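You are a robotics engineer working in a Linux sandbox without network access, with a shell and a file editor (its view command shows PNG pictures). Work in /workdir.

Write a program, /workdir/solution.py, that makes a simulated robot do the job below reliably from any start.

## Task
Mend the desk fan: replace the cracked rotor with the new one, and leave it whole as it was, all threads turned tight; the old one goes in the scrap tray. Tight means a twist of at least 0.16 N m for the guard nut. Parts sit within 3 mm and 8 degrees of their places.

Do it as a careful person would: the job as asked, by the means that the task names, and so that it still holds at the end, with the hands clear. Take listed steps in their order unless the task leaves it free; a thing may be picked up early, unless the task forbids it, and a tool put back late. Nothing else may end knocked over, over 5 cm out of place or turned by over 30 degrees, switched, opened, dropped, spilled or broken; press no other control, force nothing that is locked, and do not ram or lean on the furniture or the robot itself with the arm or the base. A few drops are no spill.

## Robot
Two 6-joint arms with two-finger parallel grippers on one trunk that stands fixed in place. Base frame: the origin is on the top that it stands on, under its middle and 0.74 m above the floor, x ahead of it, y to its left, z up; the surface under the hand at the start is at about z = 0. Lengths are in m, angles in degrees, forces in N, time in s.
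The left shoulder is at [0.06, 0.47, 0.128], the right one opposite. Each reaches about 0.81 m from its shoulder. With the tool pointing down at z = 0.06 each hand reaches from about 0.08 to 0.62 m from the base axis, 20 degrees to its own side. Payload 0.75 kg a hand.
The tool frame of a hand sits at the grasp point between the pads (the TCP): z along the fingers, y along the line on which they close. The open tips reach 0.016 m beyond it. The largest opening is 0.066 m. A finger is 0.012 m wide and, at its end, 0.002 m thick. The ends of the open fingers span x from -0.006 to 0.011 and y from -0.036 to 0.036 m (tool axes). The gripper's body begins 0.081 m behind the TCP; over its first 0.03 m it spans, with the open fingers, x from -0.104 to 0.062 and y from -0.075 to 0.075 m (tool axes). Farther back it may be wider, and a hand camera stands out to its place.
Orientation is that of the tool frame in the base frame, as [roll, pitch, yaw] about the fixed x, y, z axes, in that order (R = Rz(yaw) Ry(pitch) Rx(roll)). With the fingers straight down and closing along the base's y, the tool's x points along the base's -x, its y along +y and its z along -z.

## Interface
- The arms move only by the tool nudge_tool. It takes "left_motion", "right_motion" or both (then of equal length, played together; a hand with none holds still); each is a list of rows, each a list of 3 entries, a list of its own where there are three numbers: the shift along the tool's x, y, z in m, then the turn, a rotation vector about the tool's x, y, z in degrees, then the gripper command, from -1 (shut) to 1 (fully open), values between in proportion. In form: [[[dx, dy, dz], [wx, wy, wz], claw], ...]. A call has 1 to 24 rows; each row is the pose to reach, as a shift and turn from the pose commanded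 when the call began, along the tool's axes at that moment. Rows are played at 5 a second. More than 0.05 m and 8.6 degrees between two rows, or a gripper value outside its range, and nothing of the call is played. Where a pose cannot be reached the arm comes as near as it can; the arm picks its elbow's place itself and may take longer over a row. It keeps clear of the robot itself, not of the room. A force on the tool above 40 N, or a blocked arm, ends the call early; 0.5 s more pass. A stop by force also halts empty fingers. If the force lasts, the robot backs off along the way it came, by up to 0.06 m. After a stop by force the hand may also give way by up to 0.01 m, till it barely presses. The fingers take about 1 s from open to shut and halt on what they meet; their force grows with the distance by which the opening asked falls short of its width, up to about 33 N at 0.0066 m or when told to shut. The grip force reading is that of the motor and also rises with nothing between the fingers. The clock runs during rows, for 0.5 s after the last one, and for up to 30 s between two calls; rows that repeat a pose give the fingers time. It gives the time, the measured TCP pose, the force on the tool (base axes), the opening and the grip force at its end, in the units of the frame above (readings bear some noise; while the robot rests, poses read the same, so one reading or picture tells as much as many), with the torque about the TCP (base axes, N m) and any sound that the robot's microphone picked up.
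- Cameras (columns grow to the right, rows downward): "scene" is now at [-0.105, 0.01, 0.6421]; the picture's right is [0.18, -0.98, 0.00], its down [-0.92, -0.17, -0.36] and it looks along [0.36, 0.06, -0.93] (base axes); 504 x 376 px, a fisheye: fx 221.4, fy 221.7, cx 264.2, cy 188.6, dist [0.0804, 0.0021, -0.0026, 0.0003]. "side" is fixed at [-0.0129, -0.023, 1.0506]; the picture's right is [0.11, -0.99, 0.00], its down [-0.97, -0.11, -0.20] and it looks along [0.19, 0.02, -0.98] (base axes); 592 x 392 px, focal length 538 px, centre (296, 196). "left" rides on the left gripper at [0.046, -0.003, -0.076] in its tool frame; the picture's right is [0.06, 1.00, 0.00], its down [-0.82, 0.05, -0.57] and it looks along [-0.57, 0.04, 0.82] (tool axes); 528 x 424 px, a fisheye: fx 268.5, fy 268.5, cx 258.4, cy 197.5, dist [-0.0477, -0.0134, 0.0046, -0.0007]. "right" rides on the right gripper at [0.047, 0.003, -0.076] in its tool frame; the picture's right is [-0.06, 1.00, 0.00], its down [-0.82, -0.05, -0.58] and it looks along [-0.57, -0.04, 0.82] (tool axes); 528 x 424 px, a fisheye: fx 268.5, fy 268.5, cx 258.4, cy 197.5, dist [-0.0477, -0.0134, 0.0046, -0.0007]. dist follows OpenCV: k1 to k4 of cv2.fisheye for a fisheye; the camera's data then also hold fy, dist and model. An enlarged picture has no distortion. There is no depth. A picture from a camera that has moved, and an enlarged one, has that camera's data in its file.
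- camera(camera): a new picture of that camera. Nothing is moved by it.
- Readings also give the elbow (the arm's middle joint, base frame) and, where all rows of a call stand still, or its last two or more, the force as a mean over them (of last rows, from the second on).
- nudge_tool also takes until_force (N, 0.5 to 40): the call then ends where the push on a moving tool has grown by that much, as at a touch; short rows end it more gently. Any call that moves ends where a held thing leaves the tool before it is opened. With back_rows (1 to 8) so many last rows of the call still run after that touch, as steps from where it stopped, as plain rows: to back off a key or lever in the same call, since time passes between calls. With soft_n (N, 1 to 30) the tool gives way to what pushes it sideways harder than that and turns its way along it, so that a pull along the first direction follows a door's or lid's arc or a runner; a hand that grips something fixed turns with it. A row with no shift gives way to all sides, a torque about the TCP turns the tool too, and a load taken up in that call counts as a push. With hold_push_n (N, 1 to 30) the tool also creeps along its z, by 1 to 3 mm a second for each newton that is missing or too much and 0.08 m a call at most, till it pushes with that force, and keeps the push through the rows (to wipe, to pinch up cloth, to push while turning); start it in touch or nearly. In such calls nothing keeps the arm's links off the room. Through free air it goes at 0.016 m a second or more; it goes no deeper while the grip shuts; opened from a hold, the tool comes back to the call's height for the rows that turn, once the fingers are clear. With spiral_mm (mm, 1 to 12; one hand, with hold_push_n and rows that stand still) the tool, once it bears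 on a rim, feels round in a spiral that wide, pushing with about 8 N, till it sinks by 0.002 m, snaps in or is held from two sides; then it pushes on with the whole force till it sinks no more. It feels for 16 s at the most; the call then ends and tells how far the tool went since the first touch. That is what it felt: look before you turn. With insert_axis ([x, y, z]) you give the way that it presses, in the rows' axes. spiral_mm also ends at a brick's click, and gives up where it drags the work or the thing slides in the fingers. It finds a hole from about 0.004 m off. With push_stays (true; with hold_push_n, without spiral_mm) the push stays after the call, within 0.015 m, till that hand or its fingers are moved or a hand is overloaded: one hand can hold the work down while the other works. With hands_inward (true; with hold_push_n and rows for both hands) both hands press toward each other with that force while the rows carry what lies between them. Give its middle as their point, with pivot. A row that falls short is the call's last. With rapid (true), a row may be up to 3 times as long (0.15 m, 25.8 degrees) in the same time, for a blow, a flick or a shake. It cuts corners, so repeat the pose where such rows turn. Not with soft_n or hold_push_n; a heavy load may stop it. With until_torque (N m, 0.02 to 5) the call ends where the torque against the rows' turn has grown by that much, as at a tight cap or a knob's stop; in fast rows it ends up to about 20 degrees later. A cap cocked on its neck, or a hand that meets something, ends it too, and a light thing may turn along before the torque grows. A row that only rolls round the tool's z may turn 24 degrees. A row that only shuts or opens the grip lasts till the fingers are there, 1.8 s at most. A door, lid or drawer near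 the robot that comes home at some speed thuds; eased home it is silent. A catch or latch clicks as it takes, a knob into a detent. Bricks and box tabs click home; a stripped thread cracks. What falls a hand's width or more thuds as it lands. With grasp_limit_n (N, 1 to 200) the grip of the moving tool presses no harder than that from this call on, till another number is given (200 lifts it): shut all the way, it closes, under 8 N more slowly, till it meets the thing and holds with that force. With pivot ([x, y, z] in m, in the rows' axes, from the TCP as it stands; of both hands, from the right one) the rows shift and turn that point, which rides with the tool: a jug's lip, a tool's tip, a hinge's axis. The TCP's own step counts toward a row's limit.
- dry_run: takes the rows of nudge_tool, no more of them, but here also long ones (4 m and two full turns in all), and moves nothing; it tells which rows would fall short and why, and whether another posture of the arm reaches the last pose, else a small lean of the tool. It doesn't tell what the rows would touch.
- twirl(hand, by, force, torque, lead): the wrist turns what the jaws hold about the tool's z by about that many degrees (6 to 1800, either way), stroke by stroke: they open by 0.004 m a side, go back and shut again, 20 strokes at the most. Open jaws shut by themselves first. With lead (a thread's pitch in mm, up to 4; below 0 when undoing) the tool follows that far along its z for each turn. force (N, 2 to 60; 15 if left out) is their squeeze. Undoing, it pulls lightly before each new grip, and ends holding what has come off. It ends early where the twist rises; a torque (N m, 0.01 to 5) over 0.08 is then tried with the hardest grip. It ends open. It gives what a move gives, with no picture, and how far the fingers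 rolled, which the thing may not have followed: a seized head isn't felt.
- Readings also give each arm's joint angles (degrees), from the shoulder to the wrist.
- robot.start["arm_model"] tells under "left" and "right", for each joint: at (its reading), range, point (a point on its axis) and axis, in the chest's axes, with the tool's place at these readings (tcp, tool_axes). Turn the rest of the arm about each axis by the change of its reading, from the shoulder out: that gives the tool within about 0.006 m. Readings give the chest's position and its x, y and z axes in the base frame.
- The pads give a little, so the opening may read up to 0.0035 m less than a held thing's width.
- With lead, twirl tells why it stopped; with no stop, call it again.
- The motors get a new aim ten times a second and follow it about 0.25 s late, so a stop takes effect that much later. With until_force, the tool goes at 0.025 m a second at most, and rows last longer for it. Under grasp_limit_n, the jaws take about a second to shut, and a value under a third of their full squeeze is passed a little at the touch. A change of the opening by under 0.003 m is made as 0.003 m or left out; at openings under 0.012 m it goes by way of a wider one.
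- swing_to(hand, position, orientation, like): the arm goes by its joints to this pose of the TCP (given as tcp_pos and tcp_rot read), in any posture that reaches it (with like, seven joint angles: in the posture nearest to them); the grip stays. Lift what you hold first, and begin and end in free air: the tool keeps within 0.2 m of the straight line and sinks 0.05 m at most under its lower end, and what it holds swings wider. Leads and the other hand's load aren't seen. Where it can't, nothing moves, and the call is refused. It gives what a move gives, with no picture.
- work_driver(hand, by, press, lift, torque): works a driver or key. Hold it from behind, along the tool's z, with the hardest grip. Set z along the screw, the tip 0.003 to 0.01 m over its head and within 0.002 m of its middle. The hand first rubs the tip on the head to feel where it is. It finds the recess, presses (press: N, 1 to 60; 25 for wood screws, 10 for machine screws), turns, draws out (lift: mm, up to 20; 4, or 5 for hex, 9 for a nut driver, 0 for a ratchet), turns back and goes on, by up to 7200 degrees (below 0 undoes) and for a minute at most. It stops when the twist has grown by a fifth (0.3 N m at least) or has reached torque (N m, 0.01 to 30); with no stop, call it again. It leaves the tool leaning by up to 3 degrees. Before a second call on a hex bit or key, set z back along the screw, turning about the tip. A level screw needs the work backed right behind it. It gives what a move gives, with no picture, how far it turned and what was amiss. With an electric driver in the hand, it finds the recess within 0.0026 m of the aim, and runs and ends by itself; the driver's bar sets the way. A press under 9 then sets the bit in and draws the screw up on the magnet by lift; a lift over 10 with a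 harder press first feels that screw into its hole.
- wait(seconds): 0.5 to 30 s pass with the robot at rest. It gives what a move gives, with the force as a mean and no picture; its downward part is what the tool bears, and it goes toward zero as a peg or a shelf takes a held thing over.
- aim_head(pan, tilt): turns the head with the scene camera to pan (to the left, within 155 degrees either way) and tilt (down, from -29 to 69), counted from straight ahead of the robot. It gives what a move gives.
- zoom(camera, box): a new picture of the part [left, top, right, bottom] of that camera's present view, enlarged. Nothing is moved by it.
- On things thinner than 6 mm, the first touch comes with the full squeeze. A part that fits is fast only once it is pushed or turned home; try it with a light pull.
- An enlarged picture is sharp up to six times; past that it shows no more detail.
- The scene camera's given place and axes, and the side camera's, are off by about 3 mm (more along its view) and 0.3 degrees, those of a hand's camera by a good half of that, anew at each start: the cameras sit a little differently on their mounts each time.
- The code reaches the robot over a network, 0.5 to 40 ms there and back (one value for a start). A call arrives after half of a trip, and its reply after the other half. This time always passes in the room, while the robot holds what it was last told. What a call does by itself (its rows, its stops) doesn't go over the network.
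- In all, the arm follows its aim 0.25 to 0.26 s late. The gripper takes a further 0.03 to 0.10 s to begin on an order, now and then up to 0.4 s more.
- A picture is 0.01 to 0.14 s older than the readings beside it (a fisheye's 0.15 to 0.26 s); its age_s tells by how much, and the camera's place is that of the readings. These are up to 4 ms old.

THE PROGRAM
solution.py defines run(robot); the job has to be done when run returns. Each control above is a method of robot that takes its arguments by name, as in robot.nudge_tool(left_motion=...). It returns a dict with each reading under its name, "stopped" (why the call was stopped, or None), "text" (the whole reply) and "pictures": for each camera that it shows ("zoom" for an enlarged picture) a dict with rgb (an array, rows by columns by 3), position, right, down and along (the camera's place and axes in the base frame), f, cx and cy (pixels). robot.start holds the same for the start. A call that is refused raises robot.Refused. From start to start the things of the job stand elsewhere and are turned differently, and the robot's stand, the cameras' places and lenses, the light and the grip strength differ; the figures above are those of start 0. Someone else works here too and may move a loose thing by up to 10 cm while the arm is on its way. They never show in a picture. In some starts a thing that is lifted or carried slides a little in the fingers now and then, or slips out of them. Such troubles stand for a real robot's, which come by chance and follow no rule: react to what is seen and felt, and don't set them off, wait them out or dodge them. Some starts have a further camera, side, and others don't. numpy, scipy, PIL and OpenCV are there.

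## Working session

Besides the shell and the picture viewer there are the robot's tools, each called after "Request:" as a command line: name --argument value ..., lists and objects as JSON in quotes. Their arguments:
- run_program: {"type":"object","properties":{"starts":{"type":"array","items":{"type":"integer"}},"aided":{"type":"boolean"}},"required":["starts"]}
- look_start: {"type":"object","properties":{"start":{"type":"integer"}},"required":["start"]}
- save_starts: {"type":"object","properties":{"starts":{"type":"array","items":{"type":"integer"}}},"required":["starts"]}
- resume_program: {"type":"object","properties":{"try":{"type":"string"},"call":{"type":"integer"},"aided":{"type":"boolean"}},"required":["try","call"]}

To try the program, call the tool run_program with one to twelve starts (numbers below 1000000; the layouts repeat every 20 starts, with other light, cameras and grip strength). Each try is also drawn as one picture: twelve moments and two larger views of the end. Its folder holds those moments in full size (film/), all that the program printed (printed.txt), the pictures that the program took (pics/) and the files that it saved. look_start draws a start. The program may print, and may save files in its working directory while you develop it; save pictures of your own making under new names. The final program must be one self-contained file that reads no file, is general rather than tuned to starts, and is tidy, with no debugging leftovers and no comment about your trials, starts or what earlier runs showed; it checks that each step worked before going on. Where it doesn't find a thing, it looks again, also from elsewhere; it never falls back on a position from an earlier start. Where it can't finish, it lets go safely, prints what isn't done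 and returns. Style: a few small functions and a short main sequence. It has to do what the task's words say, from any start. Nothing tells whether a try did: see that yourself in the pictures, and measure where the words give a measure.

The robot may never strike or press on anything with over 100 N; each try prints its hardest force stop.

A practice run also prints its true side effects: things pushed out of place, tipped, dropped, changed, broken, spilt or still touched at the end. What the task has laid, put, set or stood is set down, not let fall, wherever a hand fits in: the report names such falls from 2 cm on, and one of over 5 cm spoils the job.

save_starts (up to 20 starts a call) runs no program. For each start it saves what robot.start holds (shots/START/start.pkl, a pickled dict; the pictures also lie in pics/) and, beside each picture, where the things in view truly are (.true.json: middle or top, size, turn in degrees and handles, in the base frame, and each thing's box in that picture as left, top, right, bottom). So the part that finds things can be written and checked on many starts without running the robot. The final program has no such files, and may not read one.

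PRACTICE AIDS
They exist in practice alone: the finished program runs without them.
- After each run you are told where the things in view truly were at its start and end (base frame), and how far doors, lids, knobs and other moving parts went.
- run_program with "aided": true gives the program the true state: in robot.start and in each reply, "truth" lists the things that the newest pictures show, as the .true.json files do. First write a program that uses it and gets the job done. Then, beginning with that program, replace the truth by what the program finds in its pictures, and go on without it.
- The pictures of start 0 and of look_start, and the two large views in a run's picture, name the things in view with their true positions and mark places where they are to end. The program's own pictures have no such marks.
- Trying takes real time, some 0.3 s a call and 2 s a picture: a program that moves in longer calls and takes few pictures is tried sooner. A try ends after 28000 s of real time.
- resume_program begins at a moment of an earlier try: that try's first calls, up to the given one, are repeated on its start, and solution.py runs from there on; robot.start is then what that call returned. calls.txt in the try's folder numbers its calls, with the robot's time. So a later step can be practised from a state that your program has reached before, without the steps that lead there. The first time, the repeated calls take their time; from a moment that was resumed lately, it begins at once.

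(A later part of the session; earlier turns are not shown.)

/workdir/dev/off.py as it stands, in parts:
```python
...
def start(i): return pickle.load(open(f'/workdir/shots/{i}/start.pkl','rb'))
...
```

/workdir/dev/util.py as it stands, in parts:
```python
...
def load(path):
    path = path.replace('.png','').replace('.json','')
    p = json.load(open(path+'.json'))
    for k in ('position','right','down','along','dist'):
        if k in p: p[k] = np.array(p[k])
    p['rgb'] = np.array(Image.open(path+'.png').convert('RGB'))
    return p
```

```bash
cd /workdir && cat runs/028_start1/printed.txt | cut -c1-330; cat runs/029_start1/printed.txt | cut -c1-300; cat runs/030_start1/printed.txt | cut -c1-250; cat runs/025_start1/printed.txt | grep -v '^  *\(held\|fan\)' | cut -c1-260
```

```text
  settle [[-3.0, 0.6, 54.8], [0.1, 1.9, 0.4], [0.4, 0.0, 0.4]] [ 0.4  0.   0.4  0.3 -0.3  0.1] [ 0.4  1.4  4.6  0.6 -0.4  0.1]
  track held 0.95 19 [-0.3 -0.1  0.4  0.  -0.  -0. ] [0.3 0.4 0.7 0.1 0.1 0.1]
  track stud 0.91 75 [-2.7  0.8  0.2 -0.1 -0.3 -0. ] [0.4 0.6 2.1 0.6 0.6 0.2]
rel [ 0.8  2.9 69.7 -0.5 -0.5 -0.1] [ -6.4 -12.2  -5.8] [0.38, -0.17, 0.0] [([0.144, 0.127, 0.008], -133.0, 0), ([0.282, -0.092, 0.172], -122.0, 1), ([0.308, -0.006, 0.053], -109.0, 0)]
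  settle [[-3.2, 1.8, -29.7], [-0.5, -0.7, -4.0], [0.5, -0.3, 1.3]] [ 0.5 -0.3  1.3  0.1 -0.1  0.1] [ 0.4  0.7  2.7  0.3 -0.2  0.1]
  track held 1.0 19 [-0.  -0.1  0.2  0.   0.  -0. ] [0.3 0.4 0.7 0.1 0.1 0.1]
  track stud 0.94 62 [ 1.   0.1  0.7 -0.2  0.1 -0.1] [0.3 0.5 1.7 0.5 0.6 0.1]
rel [ 0.4 -0.8 38.2  0.  -0.1  0.1] [-3.4 -6.  -0.2] [0.25, -0.13, -0.01] [([0.144, 0.127, 0.008], -133.0, 0), ([0.279, -0.09, 0.141], -121.0, 1), ([0.308, -0.006, 0.053], -109.0, 0)]
  settle [[0.5, 0.3, -24.2], [0.5, -0.5, -1.3], [0.3, 1.0, 0.5], [0.2, -0.4, 0.5]] [ 0.2 -0.4  0.5  0.  -0.2 -0.1] [ 1.1  0.7  2.5  0.4 -0.2 -0.1]
  track held 1.0 19 [ 0.1 -0.2 -0.1  0.   0.  -0. ] [0.3 0.4 0.7 0.1 0.1 0.1]
  track stud 0.89 56 [ 0.2 -0.4 -0.1  0.  -0.  -0. ] [0.3 0.6 1.7 0.5 0.6 0.1]
rel [-0.3 -0.1 13.4 -0.2 -0.3  0.1] [-0.6 -1.4  4.1] [-0.23, 0.14, -0.03] [([0.144, 0.127, 0.008], -133.0, 0), ([0.28, -0.089, 0.116], -121.0, 1), ([0.308, -0.006, 0.053], -109.0, 0)]
  settle [[-0.1, -0.4, -1.4]] [-0.1 -0.4 -1.4  0.2 -0.3 -0.1] [ 1.1  0.7  2.5  0.4 -0.2 -0.1]
  track held 1.0 19 [-0.  0. -0.  0.  0. -0.] [0.3 0.4 0.7 0.1 0.1 0.1]
  track stud 0.86 57 [-0.   0.1 -0.2  0.1 -0.1 -0. ] [0.3 0.5 1.6 0.5 0.6 0.1]
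rel [-0.3 -0.  13.5 -0.3 -0.4  0.1] [-0.6 -1.4  4.1] [-0.23, 0.14, -0.03] [([0.144, 0.127, 0.008], -133.0, 0), ([0.28, -0.089, 0.116], -121.0, 1), ([0.308, -0.006, 0.053], -109.0, 0)]
  track held 1.0 19 [ 0.1 -0.2  0.   0.   0.  -0. ] [0.3 0.4 0.7 0.1 0.1 0.1]
  track stud 0.87 55 [ 0.8  2.  -0.2 -0.   0.1 -0.2] [0.4 0.6 1.8 0.5 0.6 0.1]
rel [ 2.8 -0.2 10.2 -0.3 -1.   0.3] [-4.2 -4.4  3.8] [0.23, -0.3, -0.04] [([0.144, 0.127, 0.008], -133.0, 0), ([0.279, -0.09, 0.113], -122.0, 0), ([0.309, -0.005, 0.053], -109.0, 0)]
  track held 1.0 19 [-0.  -0.1  0.1  0.   0.  -0. ] [0.3 0.4 0.7 0.1 0.1 0.1]
  track stud 0.87 53 [-0.2 -0.4 -0.1  0.1 -0.   0.1] [2.1 0.9 2.2 0.6 0.7 0.7]
rel [ 2.8 -0.5  9.9 -0.4 -1.3  0.2] [-1.  -2.8  4. ] [0.2, -0.33, 0.04] [([0.144, 0.127, 0.008], -133.0, 0), ([0.279, -0.09, 0.112], -122.0, 0), ([0.308, -0.005, 0.053], -109.0, 0)]
  track held 1.0 19 [ 0.  -0.   0.1  0.  -0.  -0. ] [0.3 0.4 0.7 0.1 0.1 0.1]
  track stud 0.85 53 [-0.1 -0.   0.1  0.   0.  -0. ] [2.1 0.9 2.2 0.6 0.7 0.7]
rel [ 2.8 -0.4  9.8 -0.4 -1.3  0.3] [ 1.   4.2 14.3] [-0.5, 0.15, -0.01] [([0.144, 0.127, 0.008], -133.0, 0), ([0.279, -0.09, 0.112], -122.0, 0), ([0.308, -0.005, 0.053], -109.0, 0)]
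roll 530.5 [0.2753, -0.0885, 0.1277] [180.0, -1.7, -175.0] F [-3.5, -5.8, 6.1] T [0.08, 0.1, 0.08] open 0.024 33.0 j [59.9, 18.0, 0.0, 85.1, 1.4, 77.9, 54.6] []
roll 532.5 [0.2756, -0.0879, 0.1272] [-178.6, -0.6, 114.9] F [0.1, 1.7, 9.2] T [-0.25, 0.27, 0.08] open 0.024 32.8 j [60.0, 18.0, 0.0, 85.1, 1.3, 77.7, 124.7] []
  track held 1.0 19 [ 0.1 -0.2 -0.4  0.   0.  -0. ] [0.3 0.3 0.6 0.1 0.1 0.1]
  track stud 0.86 78 [ 1.2 -2.3  0.8  0.3  0.   0.2] [0.2 0.4 1.3 0.7 0.8 0.3]
rel [  -1.5   -1.7    8.1    1.1   -0.8 -139.7] [ 0.6  2.4 10.4] [-0.29, 0.15, 0.08] [([0.144, 0.127, 0.008], -133.0, 0), ([0.279, -0.09, 0.112], 98.0, 0), ([0.308, -0.006, 0.053], -109.0, 0)]
unload [ 0.2768 -0.0875  0.1272] [ 7.5 12.1 11.5] [-0.37, 0.37, 0.04] 0.024 160.4 [([0.278, -0.091, 0.112], 62.0, 0), ([0.309, -0.006, 0.053], -110.0, 0)] []
0 [ 0.2765 -0.0886  0.1249] [-3.2 -2.9 -0.2] [-0.02, 0.21, 0.04] 0.0248 159.7 [([0.278, -0.091, 0.111], 145.0, 0), ([0.308, -0.006, 0.053], -110.0, 0)] []
1 [ 0.2762 -0.0887  0.1241] [ 0.2 -0.2  1.3] [-0.03, 0.34, 0.07] 0.0248 159.5 [([0.278, -0.091, 0.11], -136.0, 0), ([0.308, -0.006, 0.053], -110.0, 0)] []
2 [ 0.277  -0.0885  0.1233] [1.5 2.3 3.6] [-0.25, 0.41, 0.05] 0.024 159.4 [([0.279, -0.091, 0.11], -57.0, 0), ([0.309, -0.006, 0.053], -109.0, 0)] []
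3 [ 0.2766 -0.0882  0.1222] [-0.1  2.3  1.6] [-0.19, 0.23, 0.04] 0.0244 159.3 [([0.278, -0.091, 0.109], 28.0, 0), ([0.308, -0.007, 0.053], -110.0, 0)] []
4 [ 0.2756 -0.0881  0.1217] [-3.1 -2.9 -0.6] [0.16, 0.09, 0.07] 0.0248 159.6 [([0.277, -0.091, 0.108], 108.0, 0), ([0.308, -0.007, 0.053], -110.0, 0)] []
5 [ 0.2769 -0.0887  0.1205] [-2.1 -6.2 -0.2] [0.24, 0.1, 0.06] 0.024 159.6 [([0.278, -0.092, 0.107], -175.0, 0), ([0.308, -0.007, 0.053], -110.0, 0)] []
6 [ 0.276  -0.0881  0.1193] [-4.3 -6.9 -0.5] [0.43, -0.03, 0.03] 0.024 159.7 [([0.277, -0.091, 0.107], -91.0, 0), ([0.308, -0.007, 0.053], -110.0, 0)] []
STOP right stopped in row 5 (right hand): the torque grew by the amount asked; the commanded pose is now the measured one
7 [ 0.2772 -0.0908  0.1195] [-4.  -6.  -5.3] [0.15, -0.18, -0.21] 0.0244 -77.2 [([0.277, -0.09, 0.107], -128.0, 0), ([0.308, -0.006, 0.053], -110.0, 0)] ['stopped in row 5 (right hand): the torque grew by the amount asked; the commanded pose is now the measured one']
start [-3.  -5.4 -3.9] [0.44, -0.22, -0.15] 0.0244 -77.5 [([0.277, -0.09, 0.107], -128.0, 0), ([0.308, -0.006, 0.053], -110.0, 0)] []
0 [-2.6 -4.3 -1.6] [0.41, -0.2, 0.03] 0.0244 -77.5  []
1 [-2.1 -4.3 -0.9] [0.35, -0.23, 0.22] 0.0244 -77.2  []
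2 [-3.8 -6.5 -2.8] [0.46, -0.34, 0.19] 0.0244 -76.3  []
3 [0.3 1.2 0.3] [0.15, -0.19, 0.23] 0.024 -75.2 [([0.276, -0.09, 0.107], -130.0, 0), ([0.308, -0.006, 0.053], -111.0, 0)] []
4 [-0.1 -0.8 -1.1] [0.33, -0.35, 0.26] 0.024 -74.4  []
5 [-2.7 -4.1 -3.7] [0.4, -0.38, 0.25] 0.024 -73.3  []
6 [0.8 1.6 1.4] [0.29, -0.03, 0.19] 0.024 -72.1  []
7 [-3.6 -3.9 -2.4] [0.42, -0.38, 0.25] 0.024 -71.2 [([0.276, -0.089, 0.107], -133.0, 0), ([0.308, -0.005, 0.053], -111.0, 0)] []
8 [ -6.7 -10.8  -5.9] [0.42, -0.38, 0.29] 0.0244 -68.5  []
9 [-1.6  0.8  0.9] [0.28, -0.07, 0.3] 0.024 -65.5  []
10 [0.5 4.6 4.9] [0.25, -0.15, 0.35] 0.024 -62.5  []
11 [-5.  -4.   0.7] [0.45, -0.3, 0.4] 0.024 -59.6 [([0.274, -0.087, 0.107], -139.0, 0), ([0.308, -0.004, 0.053], -112.0, 0)] []
12 [-1.7  1.   2.5] [0.13, -0.09, 0.34] 0.024 -56.6  []
13 [-1.2  0.   2.9] [0.2, -0.08, 0.1] 0.0236 -52.6  []
14 [-0.3 -0.6  0.2] [0.38, -0.17, 0.23] 0.0236 -50.4  []
15 [-1.1  0.5  3.5] [0.22, -0.14, 0.23] 0.0232 -47.3 [([0.274, -0.086, 0.107], -140.0, 0), ([0.308, -0.003, 0.053], -112.0, 0)] []
0 [0.2 3.5 6.2] [-0.42, 0.28, -0.18] 0.0232 -47.2  []
-1 [-1.4  1.6  2.1] [-0.26, 0.26, -0.34] 0.0232 -48.9  []
-2 [-1.4 -2.   0.9] [-0.34, 0.36, -0.32] 0.0232 -51.0 [([0.275, -0.087, 0.107], -138.0, 0), ([0.309, -0.003, 0.053], -112.0, 0)] []
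-3 [-3.5 -5.2 -2.7] [-0.35, 0.06, -0.27] 0.0232 -53.1  []
-4 [1.4 3.8 2.9] [-0.34, -0.07, -0.21] 0.0232 -55.3  []
-5 [-4.4 -8.  -3.1] [0.22, -0.09, -0.26] 0.0232 -57.3 [([0.277, -0.087, 0.107], -132.0, 0), ([0.309, -0.003, 0.053], -111.0, 0)] []
-6 [ -6.9 -11.3  -7.6] [0.35, -0.14, -0.22] 0.0232 -59.3  []
-7 [-6.  -9.7 -5.4] [0.25, -0.08, -0.24] 0.0232 -61.5  []
-8 [-1.5 -4.  -3.4] [0.3, -0.16, -0.17] 0.0232 -63.4 [([0.276, -0.087, 0.107], -126.0, 0), ([0.309, -0.004, 0.053], -111.0, 0)] []
-9 [0.6 0.9 0.2] [-0.21, 0.0, -0.11] 0.0232 -65.6  []
  track held 1.0 88 [ 0.1  0.1  0.2  0.1 -0.  -0.1] [0.1 0.1 0.2 0.2 0.4 0.1]
  track fan 0.99 107 [-1.  -0.9 -0.5  0.7  0.8  0.4] [0.4 0.3 0.1 0.3 0.4 0.3]
rel [ -0.2   0.  -32.9  -0.3   0.1 125.9] [-3.4 -6.8  5.1] None [([0.306, -0.008, 0.079], 0), ([0.308, -0.006, 0.053], 0)]
[-0.16 -0.34 -2.18 -0.24  0.12  0.  ] [-0.4 -0.3  0.7  0.2 -0.2  0.1]
5 422.6 [0.3049, -0.006, 0.0969] [179.0, -1.0, -117.8] F [-3.4, -6.7, 12.3] T [-0.03, -0.03, 0.04] open 0.0324 32.7 j [61.8, 37.6, 0.0, 58.7, 1.0, 84.8, -0.5] []
  track held 1.0 88 [-0. -0. -0. -0. -0.  0.] [0.1 0.1 0.2 0.2 0.3 0.1]
  track fan 0.99 106 [ 0.1 -0.1 -0.1  0.   0.   0. ] [0.4 0.3 0.1 0.3 0.4 0.3]
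rel [ -0.2   0.1 -33.   -0.3  -0.  125.9] [-3.4 -6.7 12.3] None [([0.306, -0.008, 0.079], 0), ([0.308, -0.006, 0.053], 0)]
10 424.1 [0.3052, -0.006, 0.0958] [179.1, -1.1, -117.8] F [5.9, 11.9, 27.0] T [-0.41, 0.25, 0.02] open 0.0324 33.4 j [61.8, 37.7, 0.0, 58.8, 0.9, 84.7, -0.5] ['heard: snap']
  track held 0.99 88 [ 0.  0. -0. -0.  0. -0.] [0.1 0.1 0.2 0.2 0.3 0.1]
  track fan 0.99 105 [-0.  -0.1 -0.1 -0.   0.   0. ] [0.4 0.3 0.1 0.3 0.4 0.3]
rel [ -0.2   0.2 -34.   -0.3  -0.  125.9] [ 5.9 11.9 27. ] None [([0.306, -0.008, 0.078], 0), ([0.308, -0.006, 0.053], 0)]
15 425.6 [0.3052, -0.006, 0.0957] [179.0, -1.2, -117.8] F [-8.9, -17.6, 21.5] T [0.45, -0.34, -0.01] open 0.0324 33.4 j [61.8, 37.8, 0.0, 58.6, 1.0, 84.9, -0.5] []
  track held 0.99 88 [ 0.   0.   0.   0.1 -0.1 -0. ] [0.1 0.1 0.2 0.2 0.4 0.1]
  track fan 0.98 105 [-0.  0.  0. -0.  0. -0.] [0.4 0.3 0.1 0.3 0.4 0.3]
rel [ -0.2   0.1 -34.   -0.3  -0.  125.9] [ -8.9 -17.6  21.5] None [([0.306, -0.008, 0.078], 0), ([0.308, -0.006, 0.053], 0)]
20 427.1 [0.3052, -0.0059, 0.0956] [179.0, -1.2, -117.8] F [-7.7, -14.5, 30.8] T [0.34, -0.24, 0.02] open 0.0324 33.1 j [61.8, 37.8, 0.0, 58.5, 1.0, 84.9, -0.5] []
  track held 0.99 88 [-0.   0.   0.   0.1 -0.   0. ] [0.1 0.1 0.2 0.2 0.4 0.1]
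  track fan 0.99 105 [ 0.2 -0.1 -0.3  0.   0.  -0. ] [0.4 0.3 0.1 0.3 0.4 0.3]
rel [ -0.2   0.1 -34.   -0.3  -0.  125.9] [ -7.7 -14.5  30.8] None [([0.306, -0.008, 0.078], 0), ([0.308, -0.006, 0.053], 0)]
STOP right stopped in row 4 (right hand): the force on the tool passed its limit at 47 N (the readings are from after the stop); the commanded pose is now the measured one
25 428.5 [0.3051, -0.006, 0.095] [179.1, -1.2, -117.8] F [-1.0, 0.7, 0.7] T [-0.45, -0.4, -0.03] open 0.0328 32.9 j [61.8, 37.8, 0.0, 58.7, 0.9, 84.7, -0.5] ['stops so far: 1, the hardest at 47 N', 'stopped in row 4 (right hand): the force on the tool passed i
  track held 0.99 87 [-0.1  0.1  1.1  0.   0.2 -0. ] [0.1 0.1 0.2 0.2 0.4 0.2]
  track fan 0.99 104 [-0.4  0.   0.3 -0.  -0.1 -0. ] [0.4 0.3 0.1 0.3 0.4 0.3]
rel [ -0.2   0.2 -34.   -0.4   0.2 125.9] [-1.   0.7  0.7] None [([0.306, -0.008, 0.078], 0), ([0.308, -0.006, 0.053], 0)]
15 430.8 [0.3051, -0.0059, 0.0947] [179.2, -1.3, -117.8] F [-8.7, -14.1, 14.6] T [0.36, -0.31, -0.04] open 0.0324 33.2 j [61.8, 37.9, 0.0, 58.6, 0.8, 84.9, -0.5] ['stops so far: 1, the hardest at 47 N']
  track held 0.99 87 [ 0.1 -0.  -0.   0.  -0.  -0. ] [0.1 0.1 0.2 0.2 0.3 0.1]
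  track fan 0.99 102 [ 0.2 -0.  -0.2 -0.   0.1  0.1] [0.4 0.3 0.1 0.3 0.4 0.3]
rel [ -0.2   0.1 -34.   -0.4   0.1 125.8] [ -8.7 -14.1  14.6] None [([0.306, -0.008, 0.078], 0), ([0.308, -0.006, 0.053], 0)]
0 433.1 [0.305, -0.0059, 0.095] [179.2, -1.2, -117.8] F [-1.3, -0.8, -1.8] T [-0.02, -0.33, 0.01] open 0.0324 32.7 j [61.9, 37.8, 0.0, 58.8, 0.8, 84.7, -0.5] ['stops so far: 1, the hardest at 47 N']
  track held 0.99 87 [-0. -0.  0. -0.  0. -0.] [0.1 0.1 0.2 0.2 0.3 0.1]
  track fan 0.99 104 [-0.1 -0.   0.2  0.  -0.1 -0. ] [0.4 0.3 0.1 0.3 0.4 0.3]
rel [ -0.2   0.1 -34.   -0.4   0.1 125.9] [-1.3 -0.8 -1.8] None [([0.306, -0.008, 0.078], 0), ([0.308, -0.006, 0.053], 0)]
-5 434.6 [0.3049, -0.0061, 0.0951] [179.2, -0.9, -117.7] F [12.2, 22.8, 1.0] T [-0.7, 0.16, 0.04] open 0.0324 33.1 j [61.9, 37.5, 0.0, 59.2, 0.8, 84.2, -0.6] ['stops so far: 1, the hardest at 47 N']
  track held 0.99 88 [-0.  -0.1 -0.  -0.2  0.1  0. ] [0.1 0.1 0.2 0.2 0.3 0.1]
  track fan 0.99 104 [ 0.1 -0.1  0.2  0.1  0.   0.1] [0.4 0.3 0.1 0.3 0.4 0.3]
rel [ -0.2   0.1 -34.   -0.3   0.  125.9] [12.2 22.8  1. ] None [([0.306, -0.008, 0.078], 0), ([0.308, -0.007, 0.053], 0)]
-10 436.1 [0.3048, -0.0055, 0.098] [179.0, -0.8, -117.7] F [4.0, 6.8, -8.4] T [-0.33, 0.23, -0.03] open 0.0324 33.3 j [61.9, 37.4, 0.0, 58.7, 1.0, 84.7, -0.6] ['stops so far: 1, the hardest at 47 N']
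  track held 0.99 88 [ 0.   0.   0.  -0.   0.1 -0. ] [0.1 0.1 0.2 0.2 0.3 0.1]
  track fan 0.99 104 [-0.2  0.4  3.3  0.2  0.1 -0. ] [0.4 0.3 0.1 0.3 0.4 0.3]
rel [ -0.2   0.1 -33.9  -0.4   0.  125.9] [ 4.   6.8 -8.4] None [([0.306, -0.008, 0.081], 0), ([0.308, -0.006, 0.056], 0)]
-15 437.6 [0.3057, -0.0032, 0.1019] [179.0, -0.2, -117.7] F [12.3, 22.4, -7.0] T [-0.32, 0.3, 0.03] open 0.0324 33.5 j [61.9, 37.4, 0.0, 58.1, 1.0, 84.8, -0.6] ['stops so far: 1, the hardest at 47 N']
  track held 0.99 88 [-0. -0. -0. -0. -0.  0.] [0.1 0.1 0.2 0.2 0.3 0.1]
  track fan 0.99 104 [ 1.   2.2  3.8  0.5 -0.2  0. ] [0.4 0.3 0.1 0.3 0.4 0.3]
rel [ -0.2   0.1 -34.   -0.4  -0.  125.8] [12.3 22.4 -7. ] None [([0.307, -0.005, 0.084], 1), ([0.309, -0.003, 0.06], 1)]
-5 439.5 [0.3042, -0.0062, 0.0965] [179.0, -0.9, -117.7] F [6.2, 13.1, -2.6] T [-0.39, 0.21, 0.0] open 0.0324 33.2 j [61.9, 37.4, 0.0, 59.2, 1.0, 84.4, -0.6] ['stops so far: 1, the hardest at 47 N']
  track held 0.99 88 [ 0. -0.  0. -0.  0. -0.] [0.1 0.1 0.2 0.2 0.3 0.1]
  track fan 0.99 104 [-1.7 -2.7 -5.4 -0.6  0.4 -0. ] [0.4 0.3 0.1 0.3 0.4 0.3]
rel [ -0.2   0.1 -33.9  -0.4   0.  125.8] [ 6.2 13.1 -2.6] None [([0.305, -0.008, 0.079], 0), ([0.307, -0.006, 0.054], 0)]
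```

```bash
cd /workdir && ls runs/030_start1/pics runs/026_start1/pics | head -40; cat runs/030_start1/calls.txt | head -5; grep -c . runs/030_start1/calls.txt; cat dev/models.py | head -80; python3 - <<'E'
import pickle
s=pickle.load(open('/workdir/shots/0/start.pkl','rb'))
print(s.keys()); print(s['arm_model']['right']); print({k:[kk for kk in v if kk!='rgb'] for k,v in s['pictures'].items()}); print(s['text'])
E
```

```text
runs/026_start1/pics:
385_right.json
385_right.png
392_right.json
392_right.png
396_right.json
396_right.png
397_zoom.json
397_zoom.png
405_right.json
405_right.png
411_right.json
411_right.png
416_right.json
416_right.png
418_right.json
418_right.png
420_right.json
420_right.png

runs/030_start1/pics:
544_right.json
544_right.png
546_right.json
546_right.png
551_right.json
551_right.png
556_right.json
556_right.png
561_right.json
561_right.png
566_right.json
566_right.png
570_right.json
570_right.png
574_right.json
574_right.png
578_right.json
578_right.png
1 1.4 s nudge_tool
2 3.7 s nudge_tool
3 3.8 s camera
4 5.3 s nudge_tool
5 6.4 s nudge_tool
511
GREY = np.array([0.6, 0, -1]) / 45
YELLOW = np.array([1, 0, -1]) / 80
def nut_edges(eye, centre=(0, 0)):
    return cylinder(0.0127, 0.0053, 0.0147, YELLOW, eye, centre)
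def guard_edges(eye, nuts=(-1, 1)):
    rim = cylinder(0.075, -0.004, 0, GREY, eye, count=120)
    inner = circle(0.0704, 0, GREY, count=100, inward=True)
    inner[facing(inner, eye), 2] = -0.004
    tabs = outline(ears(0, GREY), 0.004, eye)
    return np.vstack([rim[np.abs(rim[:, 1]) > 0.016], inner, tabs[~np.isin(np.sign(tabs[:, 0]), nuts)]] + [nut_edges(eye, (0.09 * s, 0)) for s in nuts])
def bare_guard(eye): return guard_edges(eye, ())
def locate(view, guess, model, span=(0.026, 0.026, 0.012), step=(0.002, 0.002, 0.006), spread=(0.02,) * 3 + (5,) * 3):
    fits = [refine(view, T, model, spread, guess, (8, 6, 4, 3, 2, 2)) for T in search(view, guess, model, span, step)]
    T, q = max(fits, key=lambda f: f[1])
    print('  locate', round(q, 2), (offset(T, guess) * [1000, 1000, 1000, 1, 1, 1]).round(1))
    return T

BLUE = np.array([0, -1, 1]) / 35
BRIGHT = np.array([0.3, 0.3, 0.4]) / 50
def housing_edges(eye):
    rim = circle(0.0753, -0.004, BLUE, count=120)
    near = facing(rim, eye)
    rim[near, 9:] = BRIGHT
    inner = circle(0.0716, -0.004, BRIGHT, count=100, inward=True)
    inner = inner[facing(inner, eye)]
    return np.vstack([rim[np.abs(rim[:, 1]) > 0.016], inner, outline(ears(-0.004, BLUE), 0.008, eye, 0.0015)])

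PALE = np.array([1, 0, 0]) / 70
BLADE = np.array([(20, -27.6, 0.6), (34, -28.7, 0.6), (48, -27, 0.7), (61.5, -21.4, 0.9), (64.4, 12, 6),
                  (64.3, 43, 10.1), (57.3, 73.3, 13.8), (45, 62.5, 13.3), (33, 54.4, 13.3), (20, 48.2, 13)])
def blade_edges():
    parts = []
    for knots, t in ((BLADE[:4], np.linspace(0.2, 0.85, 9)), (BLADE[3:7], np.linspace(0.15, 0.97, 22)), (BLADE[6:], np.linspace(0.05, 0.75, 9))):
        r, a, z = np.polynomial.polynomial.polyval([t, t + 0.001], np.polyfit(np.linspace(0, 1, 4), knots, 3)[::-1])
        for b in np.radians([a, a + 120, a + 240]):
            p, q = np.stack([r * np.cos(b), r * np.sin(b), z], -1) / 1000
            d = (q - p) / np.linalg.norm(q - p, axis=1, keepdims=True)
            parts.append(edge_table(p, d, np.cross(d, UP), PALE))
    return np.vstack(parts)
BLADES = blade_edges()
def rotor_edges(eye):
    return BLADES

def behind(model, plate, radius):
    """The model without the edges that a disc at that pose (in the model's frame) hides."""
    def edges(eye):
        e = model(eye)
        a, b = apply(inv(plate), eye), apply(inv(plate), e[:, :3])
        cross = a + (b - a) * a[2] / (a[2] - b[:, 2:])
        return e[(np.linalg.norm(cross, axis=1) > radius) | (b[:, 2] > 0)]
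    return edges
def track(view, guess, model, span=0.006, yaws=(0,), spread=(0.01,) * 3 + (4,) * 3, tag='', debug=None):
    step = 0.011 * np.linalg.norm(guess[:3, 3] - view.eye)
    starts = [T for a in yaws for T in search(view, guess @ pose(rotation=turn([0, 0, a])), model, (span, span, min(span, .012)), (step, step, min(span, .012) / 2), 3 if len(yaws) == 1 else 1)]
    fits = [refine(view, T, model, spread, pose(guess[:3, 3], T[:3, :3]), (8, 6, 4, 3, 2, 2)) for T in starts]
    T, q = max(fits, key=lambda f: f[1])
    d = {} if debug is None else debug
    refine(view, T, model, spread, T, (2,), d)
    print('  track', tag, round(q, 2), len(d.get('uv', [])), (offset(T, guess) * K6).round(1), (d.get('sd', 0) * K6).round(1))
    return T
dict_keys(['stopped', 'text', 'time_s', 'left_tcp_pos', 'left_tcp_rot', 'left_force', 'left_wrist_torque', 'left_opening', 'left_finger_force', 'left_joint angles', 'left_elbow', 'right_tcp_pos', 'right_tcp_rot', 'right_force', 'right_wrist_torque', 'right_opening', 'right_finger_force', 'right_joint angles', 'right_elbow', 'chest position', 'chest axes', 'head pan, tilt', 'pictures', 'arm_model'])
{'at': [50.45, 11.73, 0.0, 62.9, 0.18, 105.96, 50.35], 'range': [[-175.0, 175.0], [-104.0, 70.0], [0.0, 0.0], [2.0, 178.0], [-175.0, 175.0], [-105.0, 126.0], [-175.0, 175.0]], 'point': [[0.06, -0.47, -0.048], [0.06, -0.47, 0.0], [0.06, -0.47, 0.0], [0.136, -0.378, 0.2817], [0.2587, -0.2293, 0.3347], [0.3201, -0.155, 0.3612], [0.3192, -0.1556, 0.2565]], 'axis': [[0.0, 0.0, 1.0], [-0.7711, 0.6367, 0.0], [0.0, 0.0, 0.0], [-0.7711, 0.6367, 0.0], [0.6139, 0.7435, 0.2651], [-0.7716, 0.6361, 0.003], [-0.0088, -0.006, -0.9999]], 'slides': [False, False, False, False, False, False, False], 'tcp': [0.3185, -0.1562, 0.1615], 'tool_axes': [[-1.0, -0.0018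, 0.008], [-0.0018, 1.0, -0.006], [-0.008, -0.006, -1.0]]}
{'scene': ['position', 'right', 'down', 'along', 'f', 'cx', 'cy', 'fy', 'dist', 'model', 'age_s'], 'right': ['position', 'right', 'down', 'along', 'f', 'cx', 'cy', 'fy', 'dist', 'model', 'age_s'], 'left': ['position', 'right', 'down', 'along', 'f', 'cx', 'cy', 'fy', 'dist', 'model', 'age_s'], 'side': ['position', 'right', 'down', 'along', 'f', 'cx', 'cy', 'age_s']}
time_s: 0.0
left_tcp_pos: [0.345, 0.0838, 0.2622]
left_tcp_rot: [179.4, -0.5, 179.9]
left_force: [0.6, 0.0, -0.5]
left_wrist_torque: [0.0, -0.03, 0.0]
left_opening: 0.066
left_finger_force: 0.1
left_joint angles: [53.6, 29.9, 0.0, 40.0, 0.1, 111.0, 53.5]
left_elbow: [0.1789, 0.308, 0.359]
right_tcp_pos: [0.3184, -0.1563, 0.2896]
right_tcp_rot: [-179.7, -0.5, -179.9]
right_force: [0.5, -0.7, -0.3]
right_wrist_torque: [-0.02, 0.01, 0.01]
right_opening: 0.066
right_finger_force: 0.1
right_joint angles: [50.5, 11.7, 0.0, 62.9, 0.2, 106.0, 50.4]
right_elbow: [0.1361, -0.3781, 0.41]
chest position: [-0.0002, 0.0001, 0.1279]
chest axes: [[1.0, 0.0, 0.0], [0.0, 1.0, 0.0], [0.0, 0.0, 1.0]]
head pan, tilt: [10.3, 68.8]
```

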